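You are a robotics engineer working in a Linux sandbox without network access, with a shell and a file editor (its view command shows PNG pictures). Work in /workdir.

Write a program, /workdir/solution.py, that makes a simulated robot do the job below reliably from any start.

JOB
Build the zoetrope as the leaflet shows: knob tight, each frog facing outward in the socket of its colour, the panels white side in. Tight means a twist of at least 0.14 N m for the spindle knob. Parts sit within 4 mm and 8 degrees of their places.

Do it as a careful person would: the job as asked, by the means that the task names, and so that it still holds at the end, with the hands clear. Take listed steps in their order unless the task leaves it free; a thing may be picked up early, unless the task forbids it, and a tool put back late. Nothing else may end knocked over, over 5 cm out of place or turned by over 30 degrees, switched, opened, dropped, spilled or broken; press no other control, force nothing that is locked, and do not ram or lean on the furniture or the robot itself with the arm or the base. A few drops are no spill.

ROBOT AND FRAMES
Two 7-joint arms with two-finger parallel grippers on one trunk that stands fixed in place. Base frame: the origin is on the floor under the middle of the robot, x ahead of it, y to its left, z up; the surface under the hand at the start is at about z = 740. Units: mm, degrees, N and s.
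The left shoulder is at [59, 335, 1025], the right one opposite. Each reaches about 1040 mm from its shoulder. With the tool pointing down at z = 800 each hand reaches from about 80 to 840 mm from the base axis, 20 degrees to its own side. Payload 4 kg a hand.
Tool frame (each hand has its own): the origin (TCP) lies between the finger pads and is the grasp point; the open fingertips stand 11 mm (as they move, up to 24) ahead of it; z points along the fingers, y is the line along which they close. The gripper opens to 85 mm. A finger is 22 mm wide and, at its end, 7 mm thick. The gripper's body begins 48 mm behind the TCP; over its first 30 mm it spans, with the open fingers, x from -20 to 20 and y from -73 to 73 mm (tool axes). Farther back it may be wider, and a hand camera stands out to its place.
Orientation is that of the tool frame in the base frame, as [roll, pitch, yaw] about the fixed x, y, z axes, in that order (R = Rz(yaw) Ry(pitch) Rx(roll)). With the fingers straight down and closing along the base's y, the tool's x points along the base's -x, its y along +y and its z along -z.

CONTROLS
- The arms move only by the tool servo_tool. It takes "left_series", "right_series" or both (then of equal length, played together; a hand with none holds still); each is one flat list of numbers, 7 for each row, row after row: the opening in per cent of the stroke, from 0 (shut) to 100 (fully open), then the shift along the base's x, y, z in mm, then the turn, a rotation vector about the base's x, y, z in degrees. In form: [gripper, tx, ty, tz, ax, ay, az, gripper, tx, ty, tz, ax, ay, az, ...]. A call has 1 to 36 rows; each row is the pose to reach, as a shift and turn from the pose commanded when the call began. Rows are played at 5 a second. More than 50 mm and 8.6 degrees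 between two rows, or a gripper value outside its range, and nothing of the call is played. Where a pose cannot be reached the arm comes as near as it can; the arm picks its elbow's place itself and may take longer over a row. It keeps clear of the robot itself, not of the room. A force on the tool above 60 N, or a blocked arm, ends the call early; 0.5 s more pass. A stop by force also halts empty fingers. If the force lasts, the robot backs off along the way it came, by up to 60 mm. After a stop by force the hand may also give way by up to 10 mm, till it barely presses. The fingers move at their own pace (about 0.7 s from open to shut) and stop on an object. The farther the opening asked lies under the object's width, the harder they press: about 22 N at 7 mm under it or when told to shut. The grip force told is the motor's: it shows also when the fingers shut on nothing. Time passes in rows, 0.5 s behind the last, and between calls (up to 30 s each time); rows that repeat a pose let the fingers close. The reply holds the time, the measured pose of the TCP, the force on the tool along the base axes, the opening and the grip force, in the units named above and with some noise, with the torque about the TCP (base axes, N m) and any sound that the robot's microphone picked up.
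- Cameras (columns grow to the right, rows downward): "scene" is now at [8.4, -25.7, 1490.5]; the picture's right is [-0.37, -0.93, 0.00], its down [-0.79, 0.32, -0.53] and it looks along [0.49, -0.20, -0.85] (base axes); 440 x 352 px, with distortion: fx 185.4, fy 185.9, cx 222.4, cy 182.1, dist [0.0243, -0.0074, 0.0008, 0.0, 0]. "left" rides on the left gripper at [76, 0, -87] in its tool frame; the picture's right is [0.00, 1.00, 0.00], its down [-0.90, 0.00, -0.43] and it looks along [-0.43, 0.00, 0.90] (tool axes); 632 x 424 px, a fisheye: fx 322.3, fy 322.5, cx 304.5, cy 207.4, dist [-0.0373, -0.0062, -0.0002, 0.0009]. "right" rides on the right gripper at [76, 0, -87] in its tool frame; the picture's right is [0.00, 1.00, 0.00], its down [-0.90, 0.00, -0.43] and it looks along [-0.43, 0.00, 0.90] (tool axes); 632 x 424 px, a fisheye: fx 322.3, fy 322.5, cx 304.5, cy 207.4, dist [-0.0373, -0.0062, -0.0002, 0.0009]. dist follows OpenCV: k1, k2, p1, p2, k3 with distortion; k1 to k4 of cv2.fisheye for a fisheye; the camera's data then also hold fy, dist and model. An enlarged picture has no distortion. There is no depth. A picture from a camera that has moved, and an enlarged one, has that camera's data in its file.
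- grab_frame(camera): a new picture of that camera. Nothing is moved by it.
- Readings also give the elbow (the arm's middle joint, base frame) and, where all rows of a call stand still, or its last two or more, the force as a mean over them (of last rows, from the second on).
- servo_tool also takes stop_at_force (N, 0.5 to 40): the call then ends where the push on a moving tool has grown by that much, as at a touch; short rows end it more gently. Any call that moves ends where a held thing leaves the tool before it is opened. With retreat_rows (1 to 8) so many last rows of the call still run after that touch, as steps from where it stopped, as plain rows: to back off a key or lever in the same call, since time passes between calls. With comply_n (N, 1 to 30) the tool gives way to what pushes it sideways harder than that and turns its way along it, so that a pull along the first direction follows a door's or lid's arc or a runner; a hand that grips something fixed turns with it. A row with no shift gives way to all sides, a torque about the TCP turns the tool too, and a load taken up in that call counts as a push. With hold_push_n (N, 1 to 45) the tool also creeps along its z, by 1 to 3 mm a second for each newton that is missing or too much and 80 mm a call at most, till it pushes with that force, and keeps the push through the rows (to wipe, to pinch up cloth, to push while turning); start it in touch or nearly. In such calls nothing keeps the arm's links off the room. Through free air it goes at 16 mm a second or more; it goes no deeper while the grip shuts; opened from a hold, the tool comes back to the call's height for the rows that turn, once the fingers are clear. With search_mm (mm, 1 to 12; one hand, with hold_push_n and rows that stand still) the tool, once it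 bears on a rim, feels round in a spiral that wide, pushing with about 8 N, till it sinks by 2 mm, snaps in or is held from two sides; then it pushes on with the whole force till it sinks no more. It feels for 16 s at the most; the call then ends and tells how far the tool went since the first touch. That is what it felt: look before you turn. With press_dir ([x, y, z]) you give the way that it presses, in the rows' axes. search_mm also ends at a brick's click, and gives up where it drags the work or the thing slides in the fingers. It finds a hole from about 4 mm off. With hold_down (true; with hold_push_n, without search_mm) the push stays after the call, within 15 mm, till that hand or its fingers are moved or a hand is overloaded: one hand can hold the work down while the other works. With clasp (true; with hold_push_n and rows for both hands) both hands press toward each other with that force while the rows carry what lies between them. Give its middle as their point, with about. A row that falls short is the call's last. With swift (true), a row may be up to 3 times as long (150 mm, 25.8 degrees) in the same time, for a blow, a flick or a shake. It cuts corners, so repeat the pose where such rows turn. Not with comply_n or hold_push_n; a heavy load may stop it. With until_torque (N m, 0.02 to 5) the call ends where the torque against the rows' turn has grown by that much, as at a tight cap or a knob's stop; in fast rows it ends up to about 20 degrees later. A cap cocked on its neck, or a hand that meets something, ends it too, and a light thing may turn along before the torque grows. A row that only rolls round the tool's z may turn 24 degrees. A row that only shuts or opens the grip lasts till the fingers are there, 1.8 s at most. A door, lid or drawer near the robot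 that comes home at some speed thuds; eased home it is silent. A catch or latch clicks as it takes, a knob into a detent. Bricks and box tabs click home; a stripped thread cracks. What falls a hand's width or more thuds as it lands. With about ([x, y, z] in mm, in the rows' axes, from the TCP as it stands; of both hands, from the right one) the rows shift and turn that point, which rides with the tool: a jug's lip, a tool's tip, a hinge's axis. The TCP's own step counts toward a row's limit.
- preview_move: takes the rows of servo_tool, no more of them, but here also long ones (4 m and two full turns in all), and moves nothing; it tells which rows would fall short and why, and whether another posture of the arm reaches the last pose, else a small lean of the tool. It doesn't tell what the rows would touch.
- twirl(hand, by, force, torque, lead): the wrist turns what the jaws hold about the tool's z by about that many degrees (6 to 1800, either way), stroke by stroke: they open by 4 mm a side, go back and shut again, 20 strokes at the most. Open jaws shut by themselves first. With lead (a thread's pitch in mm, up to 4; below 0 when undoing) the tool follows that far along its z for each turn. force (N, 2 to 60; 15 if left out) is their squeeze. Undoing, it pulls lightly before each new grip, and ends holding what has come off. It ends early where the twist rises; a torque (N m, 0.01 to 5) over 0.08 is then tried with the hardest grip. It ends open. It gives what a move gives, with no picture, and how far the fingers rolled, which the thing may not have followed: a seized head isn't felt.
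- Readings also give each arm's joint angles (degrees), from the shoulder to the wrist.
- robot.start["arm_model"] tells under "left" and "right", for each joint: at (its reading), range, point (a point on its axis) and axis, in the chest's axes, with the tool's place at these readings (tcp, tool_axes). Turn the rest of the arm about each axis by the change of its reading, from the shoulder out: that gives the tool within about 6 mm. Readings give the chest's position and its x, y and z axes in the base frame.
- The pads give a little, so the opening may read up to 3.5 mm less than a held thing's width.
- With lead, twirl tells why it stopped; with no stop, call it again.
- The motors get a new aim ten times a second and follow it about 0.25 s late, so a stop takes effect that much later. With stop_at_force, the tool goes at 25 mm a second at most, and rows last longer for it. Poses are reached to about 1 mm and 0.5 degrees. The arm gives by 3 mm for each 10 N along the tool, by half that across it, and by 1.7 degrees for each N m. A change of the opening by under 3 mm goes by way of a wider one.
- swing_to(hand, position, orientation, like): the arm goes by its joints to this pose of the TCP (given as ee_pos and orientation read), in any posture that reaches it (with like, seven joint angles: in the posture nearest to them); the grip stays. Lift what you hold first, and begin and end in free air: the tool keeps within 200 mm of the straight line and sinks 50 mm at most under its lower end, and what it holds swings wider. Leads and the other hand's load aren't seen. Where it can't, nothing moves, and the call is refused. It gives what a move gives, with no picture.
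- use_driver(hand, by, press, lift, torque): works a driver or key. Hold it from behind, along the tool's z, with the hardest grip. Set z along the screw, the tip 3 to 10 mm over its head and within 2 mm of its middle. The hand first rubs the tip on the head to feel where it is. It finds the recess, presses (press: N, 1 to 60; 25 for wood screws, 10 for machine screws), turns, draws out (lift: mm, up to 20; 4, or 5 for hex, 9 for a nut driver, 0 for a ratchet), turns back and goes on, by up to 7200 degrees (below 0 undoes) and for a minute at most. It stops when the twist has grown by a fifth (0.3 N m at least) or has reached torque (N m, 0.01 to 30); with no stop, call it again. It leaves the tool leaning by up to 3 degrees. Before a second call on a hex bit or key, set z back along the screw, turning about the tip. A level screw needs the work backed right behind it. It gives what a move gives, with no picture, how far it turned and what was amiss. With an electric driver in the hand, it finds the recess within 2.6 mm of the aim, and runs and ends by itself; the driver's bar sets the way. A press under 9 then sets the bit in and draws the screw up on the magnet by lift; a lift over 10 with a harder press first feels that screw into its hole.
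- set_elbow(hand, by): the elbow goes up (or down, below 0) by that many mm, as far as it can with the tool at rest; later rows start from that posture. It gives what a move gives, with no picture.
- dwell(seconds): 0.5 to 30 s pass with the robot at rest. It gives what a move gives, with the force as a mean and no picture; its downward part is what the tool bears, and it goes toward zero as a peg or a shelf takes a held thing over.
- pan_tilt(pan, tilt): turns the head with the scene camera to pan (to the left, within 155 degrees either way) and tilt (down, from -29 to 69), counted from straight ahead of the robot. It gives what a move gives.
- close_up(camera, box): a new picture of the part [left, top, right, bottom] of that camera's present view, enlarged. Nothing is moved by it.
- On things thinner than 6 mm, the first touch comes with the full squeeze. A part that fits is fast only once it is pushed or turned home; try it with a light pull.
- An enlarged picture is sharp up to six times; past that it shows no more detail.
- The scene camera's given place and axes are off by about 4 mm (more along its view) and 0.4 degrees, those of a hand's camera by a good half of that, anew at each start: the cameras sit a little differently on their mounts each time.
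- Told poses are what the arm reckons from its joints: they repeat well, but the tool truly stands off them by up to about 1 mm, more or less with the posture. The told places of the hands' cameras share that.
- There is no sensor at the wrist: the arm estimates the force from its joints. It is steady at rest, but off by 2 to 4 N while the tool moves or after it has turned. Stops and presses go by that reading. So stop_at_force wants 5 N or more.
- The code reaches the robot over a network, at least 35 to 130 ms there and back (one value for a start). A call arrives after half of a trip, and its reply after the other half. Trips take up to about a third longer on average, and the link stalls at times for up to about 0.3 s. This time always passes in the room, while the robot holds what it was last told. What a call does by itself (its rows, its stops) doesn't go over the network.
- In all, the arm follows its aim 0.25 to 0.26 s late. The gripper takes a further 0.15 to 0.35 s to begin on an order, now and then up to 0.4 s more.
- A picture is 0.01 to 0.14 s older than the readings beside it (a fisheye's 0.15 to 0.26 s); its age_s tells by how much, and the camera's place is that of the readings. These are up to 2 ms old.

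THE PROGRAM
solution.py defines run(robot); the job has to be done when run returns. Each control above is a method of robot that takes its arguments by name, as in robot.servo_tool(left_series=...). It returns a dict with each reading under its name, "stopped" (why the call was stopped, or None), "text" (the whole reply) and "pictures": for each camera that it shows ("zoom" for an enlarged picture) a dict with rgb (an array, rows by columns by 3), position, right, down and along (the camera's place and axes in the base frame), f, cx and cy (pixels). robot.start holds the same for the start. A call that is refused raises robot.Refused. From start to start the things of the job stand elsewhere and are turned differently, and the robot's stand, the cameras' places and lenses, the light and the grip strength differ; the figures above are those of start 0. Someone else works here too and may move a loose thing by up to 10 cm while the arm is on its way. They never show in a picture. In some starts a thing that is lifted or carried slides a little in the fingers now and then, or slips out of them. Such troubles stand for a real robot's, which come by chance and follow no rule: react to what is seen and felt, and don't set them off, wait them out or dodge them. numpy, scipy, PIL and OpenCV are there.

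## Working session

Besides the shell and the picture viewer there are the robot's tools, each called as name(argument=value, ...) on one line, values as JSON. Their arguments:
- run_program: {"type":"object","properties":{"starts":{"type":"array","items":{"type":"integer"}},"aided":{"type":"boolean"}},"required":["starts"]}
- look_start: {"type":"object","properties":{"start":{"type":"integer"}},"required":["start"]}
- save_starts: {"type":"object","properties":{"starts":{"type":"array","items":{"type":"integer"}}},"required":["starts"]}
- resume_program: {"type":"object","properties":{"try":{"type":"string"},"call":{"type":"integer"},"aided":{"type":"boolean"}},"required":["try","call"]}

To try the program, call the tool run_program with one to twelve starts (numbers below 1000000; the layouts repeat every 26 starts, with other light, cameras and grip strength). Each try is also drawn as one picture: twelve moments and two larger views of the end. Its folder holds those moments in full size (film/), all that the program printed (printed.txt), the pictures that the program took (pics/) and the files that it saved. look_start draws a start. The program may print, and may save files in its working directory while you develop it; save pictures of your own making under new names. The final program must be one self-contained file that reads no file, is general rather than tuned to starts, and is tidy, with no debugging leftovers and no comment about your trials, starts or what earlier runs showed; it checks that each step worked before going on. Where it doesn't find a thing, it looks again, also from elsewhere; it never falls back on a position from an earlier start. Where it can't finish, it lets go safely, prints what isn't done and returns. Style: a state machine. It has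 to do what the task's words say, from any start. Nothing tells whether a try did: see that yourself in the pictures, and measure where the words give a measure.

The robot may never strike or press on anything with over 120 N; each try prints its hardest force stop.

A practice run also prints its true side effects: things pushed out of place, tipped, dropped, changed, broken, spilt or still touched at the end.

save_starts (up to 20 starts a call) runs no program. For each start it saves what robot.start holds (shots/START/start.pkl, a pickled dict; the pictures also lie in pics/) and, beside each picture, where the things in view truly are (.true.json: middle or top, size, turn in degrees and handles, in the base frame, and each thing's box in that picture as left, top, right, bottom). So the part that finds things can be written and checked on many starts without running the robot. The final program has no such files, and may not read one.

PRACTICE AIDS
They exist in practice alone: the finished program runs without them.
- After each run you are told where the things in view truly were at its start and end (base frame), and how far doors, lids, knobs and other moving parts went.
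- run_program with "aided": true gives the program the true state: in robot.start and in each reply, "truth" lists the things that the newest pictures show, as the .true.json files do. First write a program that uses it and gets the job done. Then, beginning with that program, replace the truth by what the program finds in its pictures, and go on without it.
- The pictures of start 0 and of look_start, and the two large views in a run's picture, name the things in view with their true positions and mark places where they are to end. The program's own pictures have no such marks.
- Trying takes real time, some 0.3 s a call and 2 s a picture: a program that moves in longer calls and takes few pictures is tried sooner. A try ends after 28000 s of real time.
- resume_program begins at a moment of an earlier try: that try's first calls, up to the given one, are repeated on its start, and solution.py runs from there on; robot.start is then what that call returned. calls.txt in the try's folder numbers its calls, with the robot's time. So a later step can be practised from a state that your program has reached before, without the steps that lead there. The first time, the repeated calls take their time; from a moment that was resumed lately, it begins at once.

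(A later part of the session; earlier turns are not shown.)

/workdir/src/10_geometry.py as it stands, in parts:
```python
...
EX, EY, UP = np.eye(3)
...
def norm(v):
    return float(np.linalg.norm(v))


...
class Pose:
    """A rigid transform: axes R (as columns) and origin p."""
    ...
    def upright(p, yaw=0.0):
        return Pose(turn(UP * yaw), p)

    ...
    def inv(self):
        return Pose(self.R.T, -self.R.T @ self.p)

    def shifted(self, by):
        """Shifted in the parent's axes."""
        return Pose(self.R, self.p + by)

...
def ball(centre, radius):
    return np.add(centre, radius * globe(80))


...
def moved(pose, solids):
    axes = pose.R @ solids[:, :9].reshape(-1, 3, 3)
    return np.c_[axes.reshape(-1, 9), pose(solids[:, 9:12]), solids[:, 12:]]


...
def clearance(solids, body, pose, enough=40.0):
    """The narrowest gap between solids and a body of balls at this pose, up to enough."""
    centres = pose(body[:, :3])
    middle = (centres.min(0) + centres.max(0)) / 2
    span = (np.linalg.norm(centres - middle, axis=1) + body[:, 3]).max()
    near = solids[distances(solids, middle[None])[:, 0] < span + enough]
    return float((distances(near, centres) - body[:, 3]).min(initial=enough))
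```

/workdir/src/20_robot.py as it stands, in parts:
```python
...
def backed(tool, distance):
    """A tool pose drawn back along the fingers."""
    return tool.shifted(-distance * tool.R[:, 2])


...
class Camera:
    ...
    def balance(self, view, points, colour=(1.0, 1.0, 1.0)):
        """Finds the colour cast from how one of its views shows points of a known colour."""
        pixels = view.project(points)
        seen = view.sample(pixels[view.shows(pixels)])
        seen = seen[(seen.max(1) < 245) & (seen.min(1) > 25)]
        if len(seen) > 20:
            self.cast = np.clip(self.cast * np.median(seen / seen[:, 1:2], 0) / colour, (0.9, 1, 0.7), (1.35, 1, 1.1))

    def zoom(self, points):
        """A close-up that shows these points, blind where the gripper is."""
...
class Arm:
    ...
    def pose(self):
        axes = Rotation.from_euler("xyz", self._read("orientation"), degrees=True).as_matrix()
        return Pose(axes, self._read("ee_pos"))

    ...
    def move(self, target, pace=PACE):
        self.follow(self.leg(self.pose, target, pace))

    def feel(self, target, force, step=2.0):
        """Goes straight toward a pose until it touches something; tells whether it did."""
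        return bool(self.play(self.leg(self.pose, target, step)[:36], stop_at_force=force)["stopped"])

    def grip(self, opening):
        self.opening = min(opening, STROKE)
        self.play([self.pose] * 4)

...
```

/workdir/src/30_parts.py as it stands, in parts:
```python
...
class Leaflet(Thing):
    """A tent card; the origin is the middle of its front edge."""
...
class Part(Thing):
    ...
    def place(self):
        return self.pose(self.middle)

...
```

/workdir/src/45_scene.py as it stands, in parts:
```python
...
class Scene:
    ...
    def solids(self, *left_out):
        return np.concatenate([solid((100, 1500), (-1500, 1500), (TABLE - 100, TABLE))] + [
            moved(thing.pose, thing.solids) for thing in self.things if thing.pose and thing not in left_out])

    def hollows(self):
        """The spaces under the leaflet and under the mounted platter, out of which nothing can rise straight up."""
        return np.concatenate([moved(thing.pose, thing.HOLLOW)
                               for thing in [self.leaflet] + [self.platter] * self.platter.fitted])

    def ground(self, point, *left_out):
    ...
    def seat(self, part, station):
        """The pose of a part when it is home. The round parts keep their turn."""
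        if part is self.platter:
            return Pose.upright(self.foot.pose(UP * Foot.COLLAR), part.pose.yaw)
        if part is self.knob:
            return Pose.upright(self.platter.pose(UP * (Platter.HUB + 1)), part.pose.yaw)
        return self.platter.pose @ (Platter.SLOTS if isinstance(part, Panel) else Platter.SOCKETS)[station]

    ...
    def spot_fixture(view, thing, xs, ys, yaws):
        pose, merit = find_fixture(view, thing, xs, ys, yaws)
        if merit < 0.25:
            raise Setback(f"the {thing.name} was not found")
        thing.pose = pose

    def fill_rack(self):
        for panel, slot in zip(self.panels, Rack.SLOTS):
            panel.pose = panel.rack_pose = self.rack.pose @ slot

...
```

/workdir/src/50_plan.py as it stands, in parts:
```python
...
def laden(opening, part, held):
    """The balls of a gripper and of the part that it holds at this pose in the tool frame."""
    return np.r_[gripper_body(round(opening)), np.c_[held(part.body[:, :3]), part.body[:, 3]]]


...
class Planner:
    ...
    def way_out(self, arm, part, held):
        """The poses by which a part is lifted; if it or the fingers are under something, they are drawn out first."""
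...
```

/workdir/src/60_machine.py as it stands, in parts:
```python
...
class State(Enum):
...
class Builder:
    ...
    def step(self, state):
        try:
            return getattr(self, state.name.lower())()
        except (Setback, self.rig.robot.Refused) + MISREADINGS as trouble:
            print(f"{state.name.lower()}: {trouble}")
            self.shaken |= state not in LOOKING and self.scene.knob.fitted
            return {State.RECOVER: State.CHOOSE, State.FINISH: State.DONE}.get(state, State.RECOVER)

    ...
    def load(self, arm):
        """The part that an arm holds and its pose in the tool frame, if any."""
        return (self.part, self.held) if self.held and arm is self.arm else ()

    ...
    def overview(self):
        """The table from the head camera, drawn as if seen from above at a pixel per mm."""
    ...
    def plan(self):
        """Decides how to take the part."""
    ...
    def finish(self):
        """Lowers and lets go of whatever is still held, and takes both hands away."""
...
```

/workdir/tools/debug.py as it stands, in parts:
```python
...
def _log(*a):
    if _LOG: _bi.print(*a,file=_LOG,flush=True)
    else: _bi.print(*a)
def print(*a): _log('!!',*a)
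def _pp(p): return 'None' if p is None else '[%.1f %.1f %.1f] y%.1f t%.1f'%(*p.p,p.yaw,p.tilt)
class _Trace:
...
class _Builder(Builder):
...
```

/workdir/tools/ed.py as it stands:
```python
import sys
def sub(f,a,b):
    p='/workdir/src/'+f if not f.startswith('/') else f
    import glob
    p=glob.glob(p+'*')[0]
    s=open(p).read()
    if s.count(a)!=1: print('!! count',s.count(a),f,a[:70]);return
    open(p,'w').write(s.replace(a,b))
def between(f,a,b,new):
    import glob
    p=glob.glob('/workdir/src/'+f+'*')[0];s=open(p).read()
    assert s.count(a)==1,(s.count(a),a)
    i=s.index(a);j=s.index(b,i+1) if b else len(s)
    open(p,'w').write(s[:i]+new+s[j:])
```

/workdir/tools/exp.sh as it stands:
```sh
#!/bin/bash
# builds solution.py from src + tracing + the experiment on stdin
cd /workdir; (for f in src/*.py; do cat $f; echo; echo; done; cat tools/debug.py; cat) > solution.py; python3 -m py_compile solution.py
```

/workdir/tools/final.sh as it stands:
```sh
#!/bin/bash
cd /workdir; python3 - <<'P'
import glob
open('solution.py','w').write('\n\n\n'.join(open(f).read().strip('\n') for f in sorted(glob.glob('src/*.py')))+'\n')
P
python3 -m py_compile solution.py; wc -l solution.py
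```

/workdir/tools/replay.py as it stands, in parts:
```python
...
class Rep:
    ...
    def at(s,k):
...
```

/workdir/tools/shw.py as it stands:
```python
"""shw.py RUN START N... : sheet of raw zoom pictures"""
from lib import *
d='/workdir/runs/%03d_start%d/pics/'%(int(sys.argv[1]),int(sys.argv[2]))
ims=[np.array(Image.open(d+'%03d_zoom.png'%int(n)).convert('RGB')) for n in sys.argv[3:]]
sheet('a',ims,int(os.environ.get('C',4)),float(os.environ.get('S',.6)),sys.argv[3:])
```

```bash
cd /workdir/tools; S=.55 python3 shw.py 33 159 558 560 575 581 606 608 612 624 626 630 642 651 708 710 715 730; cat replay.py; ls /tmp/*.pkl; ls -t /tmp/*.py | head -20
```

```text
"""replay.py RUN START SNAP : reruns one state offline on the recorded replies"""
from lib import *
import lib
exec(compile(open('/workdir/tools/debug.py').read(),'debug','exec'),lib.__dict__)
from lib import *
from lib import _restore,_snap,_pp,_Builder
Arm.follow_real=Arm.follow
def _follow(a,rows,again=True):
    r=a.rig.robot
    while r.n+1<len(r.rec) and r.rec[r.n+1][0] in("servo_tool","preview_move") and "stop_at_force" not in r.rec[r.n+1][1]:
        r.n+=1
        if r.rec[r.n][0]=="servo_tool": a.rig.reading.update(r.rec[r.n][2])
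Arm.follow=_follow;Arm.can_follow=lambda *a:True
def _grip(a,o): a.opening=min(o,STROKE);_follow(a,[])
Arm.grip=_grip
class End(Exception): pass
class Rep:
    class Refused(Exception): pass
    def __init__(s,run,start):
        s.key=(run,start);s.dir='/workdir/runs/%03d_start%d'%(run,start);D=pickle.load(open(s.dir+'/rec.pkl','rb'));s.rec,s.snaps,s.events=D['rec'],D['snaps'],D['events'];s.n=0;s.start=s.full(0);s.t=0;s.t0=0;s.views=[]
    def full(s,n):
        r=dict(s.rec[n][2]);r['pictures']={c:{**p,'rgb':np.array(Image.open('%s/pics/%03d_%s.png'%(s.dir,s.picno(n),c)).convert('RGB'))} for c,p in r['pictures'].items() if n==0 or s.rec[n][0] in('close_up','grab_frame')};return r
    def picno(s,n):
        if n==0: return 0
        if not hasattr(s,'map'):
            s.map={}
            for c in('zoom','left','right','scene'):
                fs=sorted(int(os.path.basename(f).split('_')[0]) for f in glob.glob(s.dir+'/pics/*_%s.png'%c));fs=[f for f in fs if f]
                s.map.update(zip([i for i,x in enumerate(s.rec) if i and isinstance(x[2],dict) and c in x[2]['pictures']],fs))
        return s.map[n]
    def __getattr__(s,name):
        if name.startswith('_') or name=='map': raise AttributeError
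        def g(**k):
            if name=='swing_to' and s.rec[s.n+1][0]!=name: return {}
            if name=='preview_move' and (s.n+1>=len(s.rec) or s.rec[s.n+1][0]!=name): return dict(text='ok')
            while s.n+1<len(s.rec) and s.rec[s.n+1][0]!=name and s.rec[s.n+1][0]=='preview_move': s.n+=1
            if s.n+1>=len(s.rec) or s.rec[s.n+1][0]!=name: raise End(name)
            s.n+=1
            if isinstance(s.rec[s.n][2],str): raise s.Refused(s.rec[s.n][2])
            return s.full(s.n)
        return g
    def at(s,k):
        s.n=0;b=Builder(s);name,n,sn=s.snaps[k];_restore(b,sn);s.n=n
        if 'casts' not in sn:
            for a in b.arms: a.camera.cast=pickle.load(open('/tmp/cast.pkl','rb')).get(s.key+(a.side,),a.camera.cast)
        for x in s.rec[1:n+1]:
            if x[0] not in('close_up','grab_frame','preview_move') and isinstance(x[2],dict): b.rig.reading.update(x[2])
        h=[i for i in range(1,n+1) if s.rec[i][0]=='grab_frame' and s.rec[i][1]['camera']=='scene']
        if h: b.rig.head.lens=View(s.full(h[-1])['pictures']['scene'])
        s.views=[]
        for c in [b.rig.head]+[a.camera for a in b.arms]:
            def z(p,c=c): v=Camera.zoom(c,p);s.views.append(v);return v
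            c.zoom=z
        return b,State[name]
    def step(s,k):
        b,st=s.at(k)
        try: r=b.step(st)
        except End as e: r='end at '+str(e)
        return b,r
def overlay(v,things,r=.8):
    im=v.rgb.copy()
    if v.blind is not None: im[cv2.morphologyEx(v.blind,cv2.MORPH_GRADIENT,np.ones((2,2),np.uint8))>0]=(255,0,255)
    for t in things:
        if t.pose:
            e=t.pose(t.edges(t.pose,v)[:,0]);draw(v,e[v.shows(v.project(e))],im,r=r)
    return im
from builtins import print
if __name__=='__main__':
    R=Rep(int(sys.argv[1]),int(sys.argv[2]));ims=[];lb=[]
    for k in sys.argv[3:]:
        b,r=R.step(int(k));print(k,R.snaps[int(k)][0],'->',r,_pp(b.part.pose) if b.part else '')
        for v in R.views[-6:]: ims.append(overlay(v,[b.part,b.scene.platter] if b.part else b.scene.things));lb.append(k+' '+R.snaps[int(k)][0])
    if ims: sheet('a',ims,3,.8,lb)
/tmp/bad.pkl
/tmp/cast.pkl
/tmp/drops.pkl
/tmp/h1.pkl
/tmp/h1a.pkl
/tmp/h1b.pkl
/tmp/h4_22_1.pkl
/tmp/h4_22_10.pkl
/tmp/h4_22_12.pkl
/tmp/h4_22_18.pkl
/tmp/h4_22_20.pkl
/tmp/h4_22_24.pkl
/tmp/h6.pkl
/tmp/k119.pkl
/tmp/k8.pkl
/tmp/knobs.pkl
/tmp/offers.pkl
/tmp/pano27.pkl
/tmp/pano30.pkl
/tmp/pano31.pkl
/tmp/pano36.pkl
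/tmp/pano38.pkl
/tmp/pano40.pkl
/tmp/pano41.pkl
/tmp/pano42.pkl
/tmp/pano44.pkl
/tmp/pano46.pkl
/tmp/pano49.pkl
/tmp/pano50.pkl
/tmp/s105.pkl
/tmp/scene27.pkl
/tmp/scene30.pkl
/tmp/scene31.pkl
/tmp/scene36.pkl
/tmp/scene38.pkl
/tmp/scene40.pkl
/tmp/scene41.pkl
/tmp/scene42.pkl
/tmp/scene44.pkl
/tmp/scene46.pkl
/tmp/scene49.pkl
/tmp/scene50.pkl
/tmp/tints.pkl
/tmp/views.pkl
/tmp/e.py
/tmp/idx.py
/tmp/f.py
/tmp/h124.py
/tmp/ed1.py
/tmp/p.py
/tmp/e0.py
/tmp/t.py
/tmp/e5.py
/tmp/e4.py
/tmp/e3.py
/tmp/e2.py
/tmp/e1.py
/tmp/e_hand.py
/tmp/e8.py
/tmp/e7.py
/tmp/e6.py
/tmp/v1.py
/tmp/old_parts.py
/tmp/old_vision.py
```

View /workdir/pics/a.png

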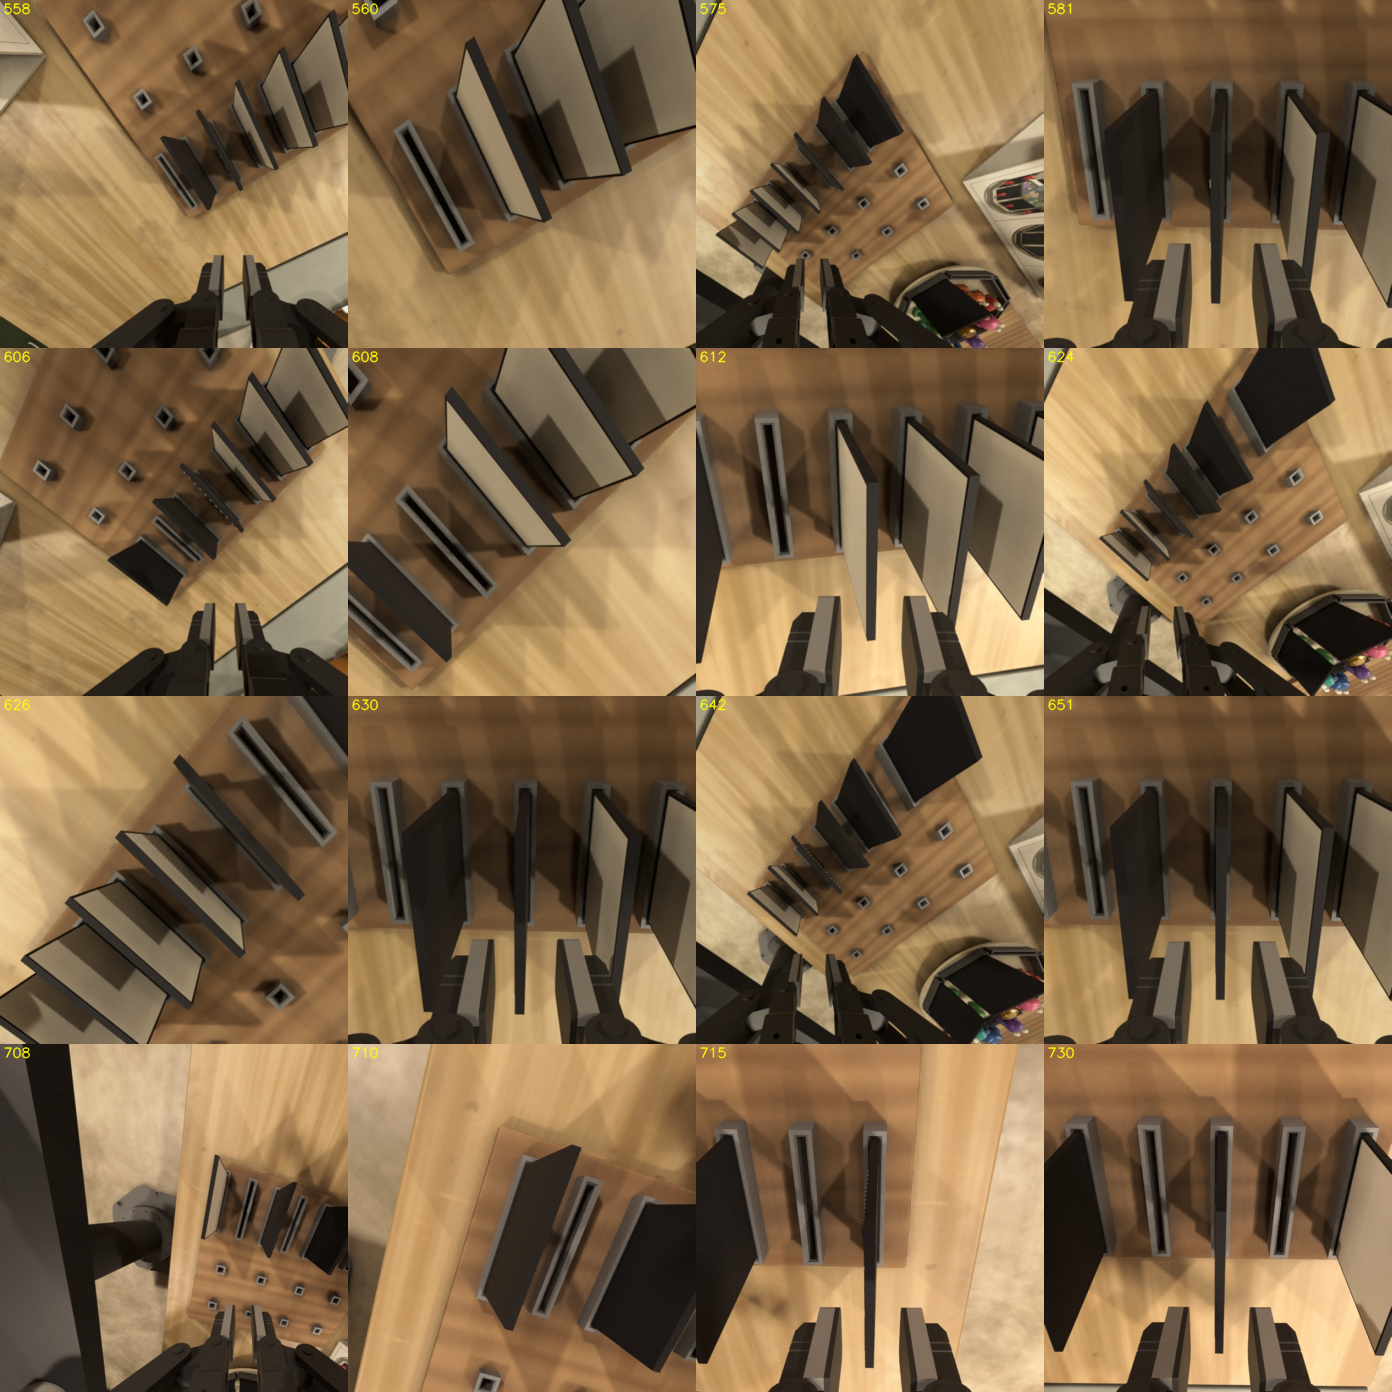

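```bash
cd /workdir/tools; cat > /tmp/f.py <<'E'
from replay import *
import lib,io
lib._LOG=io.StringIO()
class FA:
    def __init__(s,pose,w): s.pose,s.width=pose,w
def check(b,part,plan):
    tool=part.pose@plan.grasp.tool;held=plan.grasp.tool.inv();t=time.time()
    W=b.planner.way_out(FA(tool,plan.grasp.width),part,held);t=time.time()-t
    body=laden(plan.grasp.width,part,held);sc=b.scene
    roofs=np.concatenate([moved(sc.leaflet.pose,Leaflet.solids[:1])]+([moved(sc.platter.pose,sc.platter.solids[:1])] if sc.platter.fitted and part.place[2]<772 else []))
    hr=lambda p:min(clearance(roofs,body,p.shifted(UP*h)) for h in range(0,280,4))
    return W,tool,hr(tool),hr(W[-1]),t
n=m=0
for run in(22,):
  for d in sorted(glob.glob('/workdir/runs/%03d_*'%run)):
    R=Rep(run,int(d.split('start')[1]))
    for k,(name,_,sn) in enumerate(R.snaps):
        if name!='PICK': continue
        b,st=R.at(k);W,tool,h0,h1,t=check(b,b.part,b.plans[0]);n+=1
        if len(W)>1: m+=1;print(R.key,k,b.part.name,b.part.stands,W[-1].p-tool.p,'%.0f %.0f %.1fs'%(h0,h1,t))
print(n,m)
Rs={};n=0
for D in pickle.load(open('/tmp/drops.pkl','rb')):
    run,s,k=D['key']
    if (run,s) not in Rs: Rs[run,s]=Rep(run,s)
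    sn=Rs[run,s].snaps[k][2]['things'];P=Pose(*D['pose'])
    L=Pose(*sn['leaflet'][0]).inv()(P.p);r=norm(P.p[:2]-sn['foot'][0][1][:2])
    if not(700<P.p[2]<775 and (r<150 or (L[0]>-20 and abs(L[1])<260))): continue
    n+=1
    if n>70: break
    b,st=Rs[run,s].at(k);part=b.part;part.pose=P;b.held=None
    plans=b.planner.plans(part,False)
    if not plans: print(D['key'],part.name,'no plans r%.0f'%r);continue
    W,tool,h0,h1,t=check(b,part,plans[0])
    if len(W)>1 or h0<5: print(D['key'],part.name,'r%.0f'%r,W[-1].p-tool.p,'%.0f %.0f %.1fs'%(h0,h1,t))
print(n)
E
time PYTHONPATH=$PYTHONPATH:. timeout 500 python3 /tmp/f.py
```

```text
(22, 20) 20 pink frog True [-7.  12.1 20. ] 4 24 0.4s
188 1
(22, 4, 26) red frog r271 [-19.7   7.2  20. ] 1 28 1.5s
(22, 4, 47) yellow frog r131 [-10.7   9.   20. ] 5 18 1.4s
(22, 4, 105) panel 2 r136 [-14.   0.  20.] 40 40 2.0s
(22, 4, 112) panel 3 r126 [-21.   0.  20.] 40 40 0.8s
(22, 4, 112) panel 3 r130 [-10.7  -9.   20. ] 40 40 0.7s
(22, 4, 133) panel 6 no plans r141
(22, 12, 51) yellow frog r124 [-28.   0.  20.] 2 20 1.5s
(22, 12, 80) green frog r117 [ 4.9 27.6  4. ] -3 17 1.9s
(22, 12, 117) panel 5 no plans r144
(22, 5, 41) orange frog r115 [-26.8  22.5   4. ] -11 16 1.5s
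(22, 5, 55) yellow frog r205 [-14.   24.2  20. ] 2 25 1.9s
(22, 5, 79) teal frog r139 [ 2.4 13.8 20. ] 5 18 1.9s
(22, 5, 89) blue frog r143 [ 3.6 20.7 20. ] -0 19 1.4s
(22, 5, 112) panel 3 no plans r143
(22, 5, 140) panel 7 r131 [ -3.6 -20.7  20. ] 33 40 2.8s
(22, 5, 140) panel 7 no plans r136
(22, 5, 150) panel 8 no plans r149
(22, 18, 88) panel 1 no plans r135
(22, 18, 116) panel 5 r126 [-16.1 -13.5  20. ] 40 40 0.7s
(22, 18, 133) panel 7 r130 [ -2.4 -13.8  20. ] 40 40 2.0s
(22, 18, 142) panel 8 r142 [-13.2  -4.8  20. ] 40 40 2.0s
(22, 18, 142) panel 8 r144 [10.7  9.  20. ] 40 40 0.7s
(22, 16, 22) pink frog r145 [-38.5  66.7   4. ] -7 16 1.9s
(22, 16, 29) orange frog r132 [-10.7   9.    4. ] 2 16 1.3s
(22, 16, 70) teal frog r123 [ 7.3 41.4  4. ] -7 20 1.9s
(22, 16, 70) teal frog r358 [-16.1  13.5  20. ] -0 25 1.2s
(22, 16, 70) teal frog r113 [17.5 30.3 12. ] -6 19 1.6s
(22, 16, 125) panel 4 r140 [-2.4 13.8 20. ] 40 40 2.0s
(22, 24, 36) knob no plans r101
(22, 24, 36) knob r127 [-26.8  22.5   4. ] -16 17 1.5s
(22, 24, 44) red frog r142 [ 7.  12.1 20. ] 4 16 1.4s
(22, 24, 135) panel 2 r125 [-8.5 48.3 20. ] 13 37 1.0s
(22, 24, 170) panel 7 r143 [ -7.  -12.1  20. ] 5 17 1.7s
(22, 24, 170) panel 7 r123 [ -7.  -12.1  12. ] 3 17 1.8s
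(22, 24, 183) panel 8 r140 [ 3.6 20.7 20. ] 40 40 2.6s
(22, 1, 64) yellow frog r298 [-16.1  13.5  20. ] 2 26 1.5s
(22, 1, 64) yellow frog r136 [ 7.  12.1 20. ] 5 19 1.6s
(22, 1, 128) panel 5 r147 [ 2.4 13.8 20. ] 40 40 2.2s
(22, 20, 13) knob r144 [-14.   0.  20.] 6 16 1.2s
(22, 20, 56) blue frog r256 [-13.2   4.8  20. ] 5 26 1.9s
(22, 20, 77) yellow frog r133 [ 7.  12.1 20. ] 8 16 1.3s
(22, 10, 46) pink frog r228 [-16.1  13.5  20. ] 2 26 1.8s
(22, 10, 74) blue frog r138 [10.5 18.2 12. ] 1 16 1.5s
(22, 10, 74) blue frog r112 [14.  24.2 12. ] -6 20 1.7s
(22, 10, 104) panel 2 r117 [-18.2 103.4  20. ] -6 25 3.1s
(22, 10, 146) panel 8 r133 [  2.4 -13.8  20. ] 40 40 2.2s
69
real	2m5.698s
user	2m5.406s
sys	0m0.412s
```

```bash
cd /workdir; tools/exp.sh <<'E'
def run(robot):
    global _LOG
    _LOG=open('trace.txt','w');tr=_Trace(robot);b=_Builder(tr);sc=b.scene;a=b.rig.arms['left']
    try:
        a.opening=0;a.feel(a.pose.shifted(-UP*19),8,2.0);a.grip(22);a.move(backed(a.pose,90),10)
        b.step(State.PREPARE);head=b.rig.head
        front = head.zoom(ball((700, -130, 900), 370))
        sc.spot_fixture(front, sc.leaflet, (480, 900), (-450, 200), np.arange(-20, 21, 2.5))
        head.balance(front, sc.leaflet.pose(Leaflet.CLOUD), Leaflet.PAPER)
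        top=b.overview()
        sc.spot_fixture(top, sc.rack, (300, 700), (40, 480), np.arange(-10, 11, 2));sc.fill_rack()
        sc.foot.pose=Pose.upright((428,-110,740),0);sc.board.pose=Pose.upright((375,-506,740),0)
        sc.platter.pose=Pose.upright((428,-110,772),-170);sc.platter.fitted=True
        sc.knob.pose=Pose();sc.knob.pose=sc.seat(sc.knob,None);sc.knob.fitted=True
        for f in sc.frogs[:7]: f.pose=sc.seat(f,f.station);f.fitted=True
        _log('leaflet',_pp(sc.leaflet.pose),'rack',_pp(sc.rack.pose))
        b.surveyed=True;st=State.CHOOSE;b.stop=lambda s:sc.frogs[7].fitted or tr.n>170
        while st is not State.DONE: st=b.step(st)
        b.finish()
    finally: _pickle.dump(dict(rec=tr.rec,snaps=b.snaps,events=b.events),open('rec.pkl','wb'))
    _bi.print(sum(p.fitted for p in b.scene.parts),'fitted',' '.join(b.events)[:300])
E
```

```text
(no output)
```

resume_program(try="033_start150", call=435)

```text
start 150: the program ran to its end; ended at 1122 s after 133 calls; force stops 0; side effects: none; picture: runs/035_start150/film.png
truly, at the start (base frame, mm): zoetrope foot middle [428.0, -110.0, 781.0], turned -113.0 degrees; zoetrope platter middle [375.0, -506.0, 771.0], turned -162.0 degrees; hopping frog middle [211.0, 313.0, 761.0], turned -15.0 degrees; drum panel middle [251.0, 297.0, 801.0], turned -89.0 degrees; hopping frog middle [221.0, -62.0, 767.0], turned -74.0 degrees; drum panel middle [289.0, 298.0, 801.0], turned -89.0 degrees; hopping frog middle [386.0, 94.0, 784.0], turned -128.0 degrees; drum panel middle [327.0, 298.0, 801.0], turned -89.0 degrees; hopping frog middle [258.0, 3.0, 777.0], turned 146.0 degrees; drum panel middle [365.0, 299.0, 801.0], turned -89.0 degrees; hopping frog middle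 [601.0, 299.0, 779.0], turned 27.0 degrees; drum panel middle [403.0, 299.0, 801.0], turned -89.0 degrees; hopping frog middle [436.0, 176.0, 787.0], turned -14.0 degrees; drum panel middle [441.0, 300.0, 801.0], turned -89.0 degrees; hopping frog middle [249.0, 177.0, 781.0], turned 71.0 degrees; drum panel middle [479.0, 300.0, 801.0], turned -89.0 degrees
truly, at the end (base frame, mm): zoetrope foot middle [428.0, -110.0, 781.0], turned -113.0 degrees; zoetrope platter middle [428.0, -110.0, 792.0], turned -81.0 degrees; hopping frog middle [363.0, -121.0, 799.0], turned -81.0 degrees; drum panel middle [251.0, 297.0, 801.0], turned -89.0 degrees; hopping frog middle [389.0, -164.0, 805.0], turned -36.0 degrees; drum panel middle [289.0, 298.0, 801.0], turned -89.0 degrees; hopping frog middle [439.0, -176.0, 811.0], turned 9.0 degrees; drum panel middle [327.0, 298.0, 801.0], turned -89.0 degrees; hopping frog middle [482.0, -150.0, 815.0], turned 54.0 degrees; drum panel middle [365.0, 299.0, 801.0], turned -89.0 degrees; hopping frog middle [494.0, -100.0, 817.0], turned 99.0 degrees; drum panel middle [403.0, 299.0, 801.0], turned -89.0 degrees; hopping frog middle [467.0, -58.0, 814.0], turned 144.0 degrees; drum panel middle [441.0, 300.0, 801.0], turned -89.0 degrees; hopping frog middle [418.0, -47.0, 808.0], turned -171.0 degrees; drum panel middle [479.0, 300.0, 801.0], turned -89.0 degrees
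10 fitted
```

```bash
cd /workdir; cp backup/solution_033.py solution.py; cut -c1-190 runs/035_start150/trace.txt | grep -v " pic "
```

```text
  #4 t921.3 servo l [686.2,144.1,770.9] [172.6,30.3,74.5] F[0.4,0.2,0.1] T-0.04 w8.1 q[-10,66,-31,61,-2,53,-77] {'stop_at_force': 8} 
  #5 t923.1 servo l [686.2,144.1,770.9] [172.6,30.3,74.5] F[0.2,0.2,0.5] T-0.03 w21.9 q[-10,66,-31,62,-2,53,-77]  
  #6 t926.0 servo l [686.8,190.8,847.8] [172.6,30.3,74.5] F[0.6,0.0,0.9] T-0.09 w21.9 q[-15,60,-33,59,-2,63,-77]  
== 0 PREPARE  right t926.0 w8  
  #7 t928.4 servo l [687.0,190.9,848.1] [172.6,30.3,74.5] F[0.6,0.1,1.4] T-0.1 w85.2 q[-15,60,-33,59,-2,63,-77]  
    mount_error m0.93 [0.7 1.8 -1.1] y-0.1 t0.2
  #9 t934.0 servo l [269.7,550.5,1110.2] [-179.9,0.2,45.0] F[-0.1,-0.1,0.5] T0.1 w85.2 q[-69,0,-22,95,0,85,2]  
    mount_error m0.99 [0.9 1.4 -1.3] y0.1 t0.1
  #12 t936.7 servo r [270.0,-550.4,1110.1] [-180.0,-0.2,-45.2] F[-0.9,0.3,0.7] T-0.05 w84.9 q[-39,-1,6,96,0,85,1]  
    mount_error m0.99 [-0.1 -2.8 2.7] y-0.0 t0.1
    mount_error m0.99 [-0.0 -2.7 2.7] y-0.0 t0.1
  #16 t938.7 pan_t r [270.0,-550.4,1110.1] [-180.0,-0.2,-45.2] F[-0.3,0.6,0.4] T-0.03 w84.9 q[-39,-1,6,96,0,85,1] {'pan': -12,'tilt': 57} 
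leaflet [582.6 -64.5 740.0] y-0.2 t0.0 rack [377.1 296.1 740.0] y1.7 t0.0
== 1 CHOOSE  right t938.7 w37  
== 2 SEARCH pink frog right t938.7 w37 None m0.00 
  #36 t958.0 servo r [374.7,-85.2,963.1] [179.9,-0.2,-45.2] F[0.0,0.4,-0.2] T0.13 w84.9 q[10,21,-36,101,14,62,-97]  
  #38 t959.6 servo r [433.9,-27.1,962.9] [-179.8,0.2,-45.2] F[-0.1,0.1,0.2] T0.04 w84.9 q[17,31,-33,85,17,68,-99]  
  #41 t962.4 servo r [507.0,-80.1,951.4] [179.8,25.1,-15.3] F[-1.5,0.5,0.6] T0.07 w84.9 q[3,53,-43,56,13,96,-53]  
  #43 t964.1 servo r [484.4,-160.1,952.8] [179.8,25.0,-15.3] F[0.3,1.8,0.3] T-0.07 w84.9 q[-6,47,-43,69,13,91,-48]  
  #46 t969.2 servo r [488.5,-159.1,952.0] [-179.7,24.9,-105.1] F[1.3,1.3,-0.7] T-0.21 w84.9 q[-17,23,-32,105,-14,43,-107]  
  #48 t970.8 servo r [406.6,-136.6,951.9] [180.0,24.9,-105.3] F[1.2,1.7,-0.6] T-0.13 w84.9 q[-17,14,-35,118,-21,38,-106]  
  #51 t973.8 servo r [375.7,149.4,962.4] [179.9,-0.1,-75.5] F[-0.4,0.2,-0.7] T0.06 w84.9 q[44,42,-26,63,18,78,-143]  
  #53 t975.4 servo r [293.4,126.5,963.6] [-179.8,0.3,-75.2] F[0.1,0.7,0.0] T-0.13 w84.9 q[46,34,-28,79,16,70,-151]  
  #55 t981.7 servo r [270.2,-550.2,1109.4] [179.9,0.0,-44.9] F[1.3,1.2,-0.1] T0.02 w84.9 q[-9,-2,35,97,1,85,0]  
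  #56 t984.1 swing r [270.2,-550.0,1109.9] [179.8,0.0,-44.9] F[1.6,0.5,0.3] T0.03 w84.9 q[-33,-1,12,96,0,85,1]  
  #58 t987.3 servo l [264.0,250.2,963.2] [179.8,-0.1,45.1] F[-0.2,0.0,1.0] T0.04 w85.2 q[-61,-17,-63,127,-17,61,-37]  
  #60 t988.9 servo l [324.5,190.6,962.4] [-179.8,-0.1,45.0] F[0.0,-1.1,0.7] T0.07 w85.2 q[-88,-22,-94,116,-24,64,-39]  
  #62 t992.1 servo l [269.0,550.5,1110.0] [179.8,0.0,45.0] F[-0.9,-0.3,0.4] T-0.04 w85.2 q[-79,0,-31,95,0,85,2]  
  #63 t994.4 swing l [270.1,549.8,1109.9] [179.8,-0.1,45.0] F[-1.3,-1.0,0.1] T0.04 w85.2 q[-78,0,-31,95,0,85,2]  
  #65 t997.4 servo r [280.7,-280.9,962.9] [-179.8,-0.1,-44.9] F[0.6,0.5,-0.1] T0.07 w84.9 q[-12,-5,-22,127,-2,56,-53]  
  #67 t999.0 servo r [341.3,-222.0,963.3] [-179.9,0.0,-45.0] F[-2.2,0.8,-0.4] T0.12 w84.9 q[-5,6,-28,117,3,57,-70]  
  #69 t1001.4 swing l [270.0,549.9,1109.9] [179.9,-0.1,45.0] F[-0.5,-0.7,0.6] T0.06 w85.2 q[-78,0,-31,95,0,85,2]  
  #71 t1004.3 servo r [489.4,50.5,962.4] [179.9,0.2,-14.9] F[0.2,-0.2,0.4] T0.07 w84.9 q[26,43,-31,63,21,78,-70]  
  #73 t1005.9 servo r [510.8,131.3,963.9] [-179.9,-0.1,-15.4] F[0.0,0.5,-0.9] T-0.11 w84.9 q[37,54,-28,39,22,89,-70]  
  #75 t1011.9 servo r [269.4,-551.0,1109.7] [-180.0,0.0,-44.7] F[0.0,0.9,-0.8] T0.04 w84.9 q[-40,-1,6,96,0,85,1]  
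  #77 t1015.2 servo l [484.8,255.6,962.7] [-179.8,0.2,45.1] F[-0.2,-0.7,2.2] T0.04 w85.2 q[-20,28,-45,94,21,66,-75]  
  #79 t1016.8 servo l [542.9,198.6,963.1] [-180.0,0.1,45.0] F[-1.0,-1.5,0.6] T0.03 w85.2 q[-9,36,-43,81,25,72,-80]  
== 3 CHOOSE pink frog right t1016.8 w111 [686.9 137.2 754.7] y168.4 t93.2 m0.99 
== 4 LOCATE pink frog left t1016.8 w112 [686.9 137.2 754.7] y168.4 t93.2 m0.99 
  #82 t1023.1 servo l [586.6,217.9,866.5] [-180.0,-14.9,-45.1] F[-0.9,-0.5,1.8] T0.09 w85.2 q[-28,51,-62,95,50,50,-3]  
  #84 t1024.8 servo l [645.7,278.0,865.8] [-179.9,-15.3,-45.1] F[-0.1,-1.0,0.2] T0.0 w85.2 q[-31,57,-63,83,50,56,8]  
== 5 PLAN pink frog left t1024.8 w120 [686.1 138.3 753.6] y167.7 t90.4 m0.95 
== 6 PICK pink frog left t1024.8 w121 [686.1 138.3 753.6] y167.7 t90.4 m0.95 c44.3 stNone spin0.0
  #87 t1035.5 servo l [669.5,175.9,811.7] [153.5,27.6,64.8] F[0.2,-1.5,-0.9] T0.02 w85.2 q[-27,61,-47,85,9,30,-74]  
  #88 t1036.4 servo l [669.4,176.1,811.7] [153.6,27.6,64.8] F[-0.3,-1.5,-0.8] T0.06 w85.2 q[-27,61,-47,85,9,30,-74]  
  #89 t1038.8 servo l [669.5,176.1,811.7] [153.5,27.6,64.8] F[-0.1,-1.0,-0.7] T0.0 w21.6 q[-27,61,-47,85,9,30,-74]  
    refit m0.98 d[-0.9  0.5  0.2] r[0.2 0.  0.3] tip [-1.   0.4  0.2]
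  #91 t1040.7 servo l [672.5,167.7,798.1] [153.9,28.1,65.1] F[-0.1,-0.2,0.2] T-0.02 w21.9 q[-25,63,-46,84,9,29,-74]  
  #92 t1042.9 servo l [679.8,149.2,775.1] [154.1,27.7,64.5] F[0.0,-0.7,1.4] T0.01 w21.6 q[-23,66,-46,82,12,28,-76] {'stop_at_force': 8} 
  #93 t1044.2 servo l [680.5,148.1,771.7] [154.1,27.7,64.5] F[0.4,0.8,-1.3] T-0.02 w21.6 q[-22,66,-45,82,12,28,-76] {'stop_at_force': 8} 
  #94 t1046.0 servo l [680.3,148.0,771.5] [153.5,27.6,64.3] F[-0.1,0.0,-0.5] T-0.03 w8.1 q[-23,66,-46,82,12,27,-75]  
  #95 t1049.1 servo l [680.3,148.2,783.4] [153.5,27.5,64.3] F[-1.3,0.3,-0.2] T0.05 w8.1 q[-23,65,-46,82,11,28,-76] {'stop_at_force': 20} 
  #96 t1051.9 servo l [687.7,189.2,783.2] [153.5,27.6,64.3] F[0.1,-1.0,-0.4] T0.09 w8.1 q[-27,66,-47,80,11,32,-72] {'stop_at_force': 20} 
== 7 OFFER pink frog left t1051.9 w142 [686.0 137.3 753.4] y167.4 t90.3 m0.95 
  #98 t1059.5 servo l [535.2,113.6,916.7] [-172.3,-35.7,-80.7] F[1.1,-1.2,-1.6] T-0.02 w8.1 q[-37,59,-82,108,59,38,15]  
  #100 t1064.3 servo r [586.1,36.6,1023.2] [-165.3,35.9,-53.6] F[-0.2,0.7,-0.3] T-0.24 w48.9 q[8,44,-19,58,-25,72,-74]  
  #103 t1065.8 servo r [525.0,3.9,1009.4] [-164.9,35.9,-53.0] F[0.7,2.2,-0.7] T-0.2 w48.9 q[2,36,-23,78,-27,64,-67]  
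    refit m0.88 d[-0.7  4.1  4.1] r[ 8.8 -7.6 12.4] tip [1.2 0.8 0.6]
== 8 TAKE_OVER pink frog left t1065.8 w160 [538.8 100.3 900.6] y14.8 t15.8 m0.95 
  #106 t1069.5 servo r [545.9,50.7,974.7] [-172.3,44.3,-70.0] F[0.2,1.1,-0.8] T-0.17 w48.9 q[4,42,-23,78,-34,56,-75]  
  #107 t1070.9 servo r [546.0,50.5,975.0] [-172.2,44.3,-69.9] F[0.1,1.0,-0.9] T-0.2 w48.9 q[4,42,-23,78,-34,56,-75]  
    refit m1.00 d[ 0.4 -0.6 -0.3] r[ 0.1 -0.2  0. ] tip [ 0.3 -0.7 -0.4]
  #109 t1072.9 servo r [544.0,60.1,963.7] [-172.5,45.0,-70.1] F[-0.7,2.7,-0.2] T-0.27 w48.9 q[5,43,-23,78,-35,54,-75]  
  #110 t1075.2 servo r [541.1,82.0,943.0] [-172.5,45.0,-69.6] F[1.0,-2.0,0.1] T0.03 w48.9 q[7,46,-23,78,-35,51,-74] {'stop_at_force': 8} 
  #111 t1076.4 servo r [541.4,85.1,940.2] [-171.8,44.7,-69.6] F[0.6,-0.5,-0.2] T0.01 w48.9 q[8,46,-23,79,-35,50,-74] {'stop_at_force': 8} 
  #112 t1078.4 servo r [539.6,84.4,939.9] [-172.4,44.7,-69.5] F[-1.3,-0.7,0.2] T0.12 w33.6 q[8,46,-23,79,-35,51,-74]  
  #113 t1080.3 servo l [535.3,114.0,916.3] [-172.3,-35.7,-80.6] F[1.7,-1.7,-1.2] T-0.08 w17.1 q[-37,59,-82,108,59,38,15]  
  #114 t1083.3 servo l [512.1,168.4,997.3] [-172.3,-35.7,-80.6] F[1.6,-1.5,-2.3] T-0.04 w17.1 q[-49,56,-96,106,48,50,24]  
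== 9 CARRY pink frog right t1083.3 w178 [539.6 100.3 900.9] y14.7 t16.1 m0.95 
  #115 t1088.4 servo l [270.5,550.6,1109.8] [-179.9,0.1,44.9] F[1.2,-0.4,0.2] T0.19 w17.1 q[-119,23,-101,94,23,90,-27]  
  #116 t1093.7 swing l [269.7,549.7,1109.7] [-179.9,0.3,45.0] F[0.2,-0.6,0.8] T0.15 w17.1 q[-56,0,-9,95,0,85,1]  
  #118 t1099.4 servo r [376.0,-67.6,891.7] [179.8,30.1,54.7] F[-0.3,0.8,0.3] T0.17 w33.6 q[28,48,-29,76,21,91,-5]  
    refit m0.91 d[-0.5 -0.9  0.5] r[ 0.  -0.  -0.4] tip [-0.5 -0.9  0.5]
    platter [427.5 -110.9 772.5] y-170.4 t0.0 d [-0.5 -0.9  0.5] -0.4
    refit m0.95 d[-0.1 -1.8  0. ] r[ 0.6  0.4 -0. ] tip [ 0.2 -2.2  0. ]
  #121 t1102.8 servo r [376.8,-68.8,845.1] [179.8,30.1,54.6] F[0.2,-0.1,1.0] T0.13 w33.6 q[28,51,-28,78,22,85,-6]  
    refit m0.95 d[0.2 0.7 0.2] r[-0.  0.  0.] tip [0.2 0.7 0.2]
    platter [427.7 -110.2 772.6] y-170.3 t0.0 d [0.2 0.7 0.2] 0.0
    refit m0.97 d[ 0.5 -0.3  0.2] r[-0.3 -1.7  0.2] tip [-0.5 -0.1  0.2]
  #124 t1104.9 servo r [377.8,-69.4,838.2] [179.6,28.6,54.5] F[0.7,0.1,1.0] T0.16 w33.3 q[28,51,-28,80,23,83,-7]  
== 10 INSERT pink frog right t1104.9 w206 [372.9 -72.3 803.0] y144.5 t1.5 m0.95 c4.6 st7 spin0.0
  #125 t1106.0 servo r [376.8,-69.3,834.6] [179.6,28.6,55.1] F[-0.5,0.6,0.7] T0.13 w33.3 q[28,51,-28,81,23,82,-7] {'stop_at_force': 7} 
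  #126 t1106.8 servo r [376.9,-69.5,832.5] [179.6,28.7,54.5] F[0.4,-0.3,-0.9] T-0.08 w33.3 q[28,51,-28,81,23,82,-7] {'stop_at_force': 7} 
  #127 t1110.8 servo r [378.0,-69.2,821.3] [179.5,28.6,54.5] F[-1.0,-1.3,2.1] T0.04 w33.3 q[28,52,-27,81,23,81,-7] {'stop_at_force': 7} {'stopped': 'stopped in row 17 (right hand): the force
    refit m0.97 d[-0.  -0.1 -0.2] r[ 0.1 -0.1  0. ] tip [-0.  -0.1 -0.2]
== 11 RELEASE pink frog right t1110.8 w213 [374.7 -71.8 779.3] y144.5 t0.1 m0.95 
  #129 t1113.3 servo r [377.5,-70.3,820.2] [179.5,28.6,54.5] F[-0.7,-1.2,-0.4] T-0.02 w42.0 q[28,52,-27,81,23,80,-7]  
  #130 t1115.2 servo r [390.9,-50.4,865.0] [179.5,28.6,54.5] F[-1.1,-0.4,-0.5] T-0.09 w42.0 q[30,51,-27,73,22,89,-5]  
    refit m0.86 d[-0.3 -0.5  0.1] r[-0.  -0.  -0.7] tip [-0.3 -0.5  0.1]
    platter [427.4 -110.7 772.7] y-171.0 t0.0 d [-0.3 -0.5  0.1] -0.7
    refit m1.04 d[ 0.4  0.  -0.7] r[0.2 0.2 1.2] tip [ 0.5 -0.1 -0.7]
== 12 CHOOSE pink frog right t1115.2 w221 [374.1 -71.9 778.7] y144.0 t0.0 m0.95 
  #133 t1121.5 servo r [269.4,-550.1,1109.5] [-179.9,0.0,-44.9] F[-0.7,-0.4,0.6] T0.12 w42.0 q[-28,-1,17,96,0,85,1]  
```

```bash
cd /workdir/tools; cat > /tmp/e.py <<'E'
from ed import *
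sub('45','''        return np.concatenate([moved(thing.pose, thing.HOLLOW)
                               for thing in [self.leaflet] + [self.platter] * self.platter.fitted])
''','''        roofs = [self.leaflet, self.platter] if self.platter.fitted else [self.leaflet]
        return np.concatenate([moved(roof.pose, roof.HOLLOW) for roof in roofs])
''')
E
PYTHONPATH=$PYTHONPATH:. python3 /tmp/e.py; sed -i 's/if n>70: break/if n>8: break/' /tmp/f.py; PYTHONPATH=$PYTHONPATH:. python3 /tmp/f.py; cd ..; grep -n "def spot_fixture" -A12 src/45_scene.py; tools/final.sh; diff solution.py backup/solution_033.py; awk 'length>120' solution.py | wc -l; python3 -m pyflakes solution.py 2>&1 | head; cp solution.py backup/solution_036.py; cp -r src backup/src_036; md5sum solution.py
```

```text
(22, 20) 20 pink frog True [-7.  12.1 20. ] 4 24 0.4s
188 1
(22, 4, 26) red frog r271 [-19.7   7.2  20. ] 1 28 1.6s
(22, 4, 47) yellow frog r131 [-10.7   9.   20. ] 5 18 1.3s
(22, 4, 105) panel 2 r136 [-14.   0.  20.] 40 40 1.9s
(22, 4, 112) panel 3 r126 [-21.   0.  20.] 40 40 0.7s
(22, 4, 112) panel 3 r130 [-10.7  -9.   20. ] 40 40 0.7s
9
89:    def spot_fixture(view, thing, xs, ys, yaws):
90-        pose, merit = find_fixture(view, thing, xs, ys, yaws)
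91-        if merit < 0.25:
92-            raise Setback(f"the {thing.name} was not found")
93-        thing.pose = pose
94-
95-    def fill_rack(self):
96-        for panel, slot in zip(self.panels, Rack.SLOTS):
97-            panel.pose = panel.rack_pose = self.rack.pose @ slot
98-
99-    def spot_board(self, view):
100-        """The platter's board is of the same wood as the rack's."""
101-        wood = wood_like(view, self.rack.pose(block(range(-140, 141, 10), (-140, -205), [BOARD])),
2934 solution.py
880d879
<     HOLLOW = solid((-151, 151), (-211, 211), (-131, 0), frame=FACE)
967d965
<     HOLLOW = post(RADIUS, -Foot.COLLAR, -14)
1662,1666d1659
<     def hollows(self):
<         """The spaces under the leaflet and under the mounted platter, out of which nothing can rise straight up."""
<         roofs = [self.leaflet, self.platter] if self.platter.fitted else [self.leaflet]
<         return np.concatenate([moved(roof.pose, roof.HOLLOW) for roof in roofs])
< 
2043c2036
<         others, hollows = self.scene.solids(part), self.scene.hollows()
---
>         others = self.scene.solids(part)
2053c2046
<             if gap > 1 and clearance(hollows, gripper_body(grasp.opening), backed(tool, STANDOFF), 8) > 1:
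---
>             if gap > 1:
2067,2085d2059
<     def way_out(self, arm, part, held):
<         """The poses by which a part is lifted; if it or the fingers are under something, they are drawn out first."""
<         solids, hollows = self.scene.solids(part), self.scene.hollows()
<         start, body, found = arm.pose, laden(arm.width, part, held), []
<         if clearance(hollows, body, start) > 8:
<             return [start.shifted(UP * 20)]
< 
<         def gaps(shift):
<             return np.minimum((distances(solids, start(body[:, :3]) + shift) - body[:, 3]).min(1), 4)
< 
<         for bearing in range(0, 360, 20):
<             steps = np.arange(0, 150, 7)[:, None] * level(bearing)
<             count = sum(clearance(hollows, body, start.shifted(step)) < 16 for step in steps[:-1])
<             for rise in (20,) if part.stands else (20, 12, 4):
<                 squeeze = max((gaps(0) - gaps(step + UP * rise)).max() for step in steps[:count + 1])
<                 found.append((count + 3 * squeeze - rise / 10, UP * rise, steps[count]))
<         _, lift, step = cheapest(found)[0]
<         return [start.shifted(lift), start.shifted(lift + step)]
< 
2716c2690
<         if any(arm.feel(pose, 20, 4.0) for pose in self.planner.way_out(arm, part, self.held)):
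---
>         if arm.feel(arm.pose.shifted(UP * 20), 20, 4.0):
0
python3.13: No module named pyflakes
2edd192a1b7eea657e8f3c9e452d3fa4  solution.py
```

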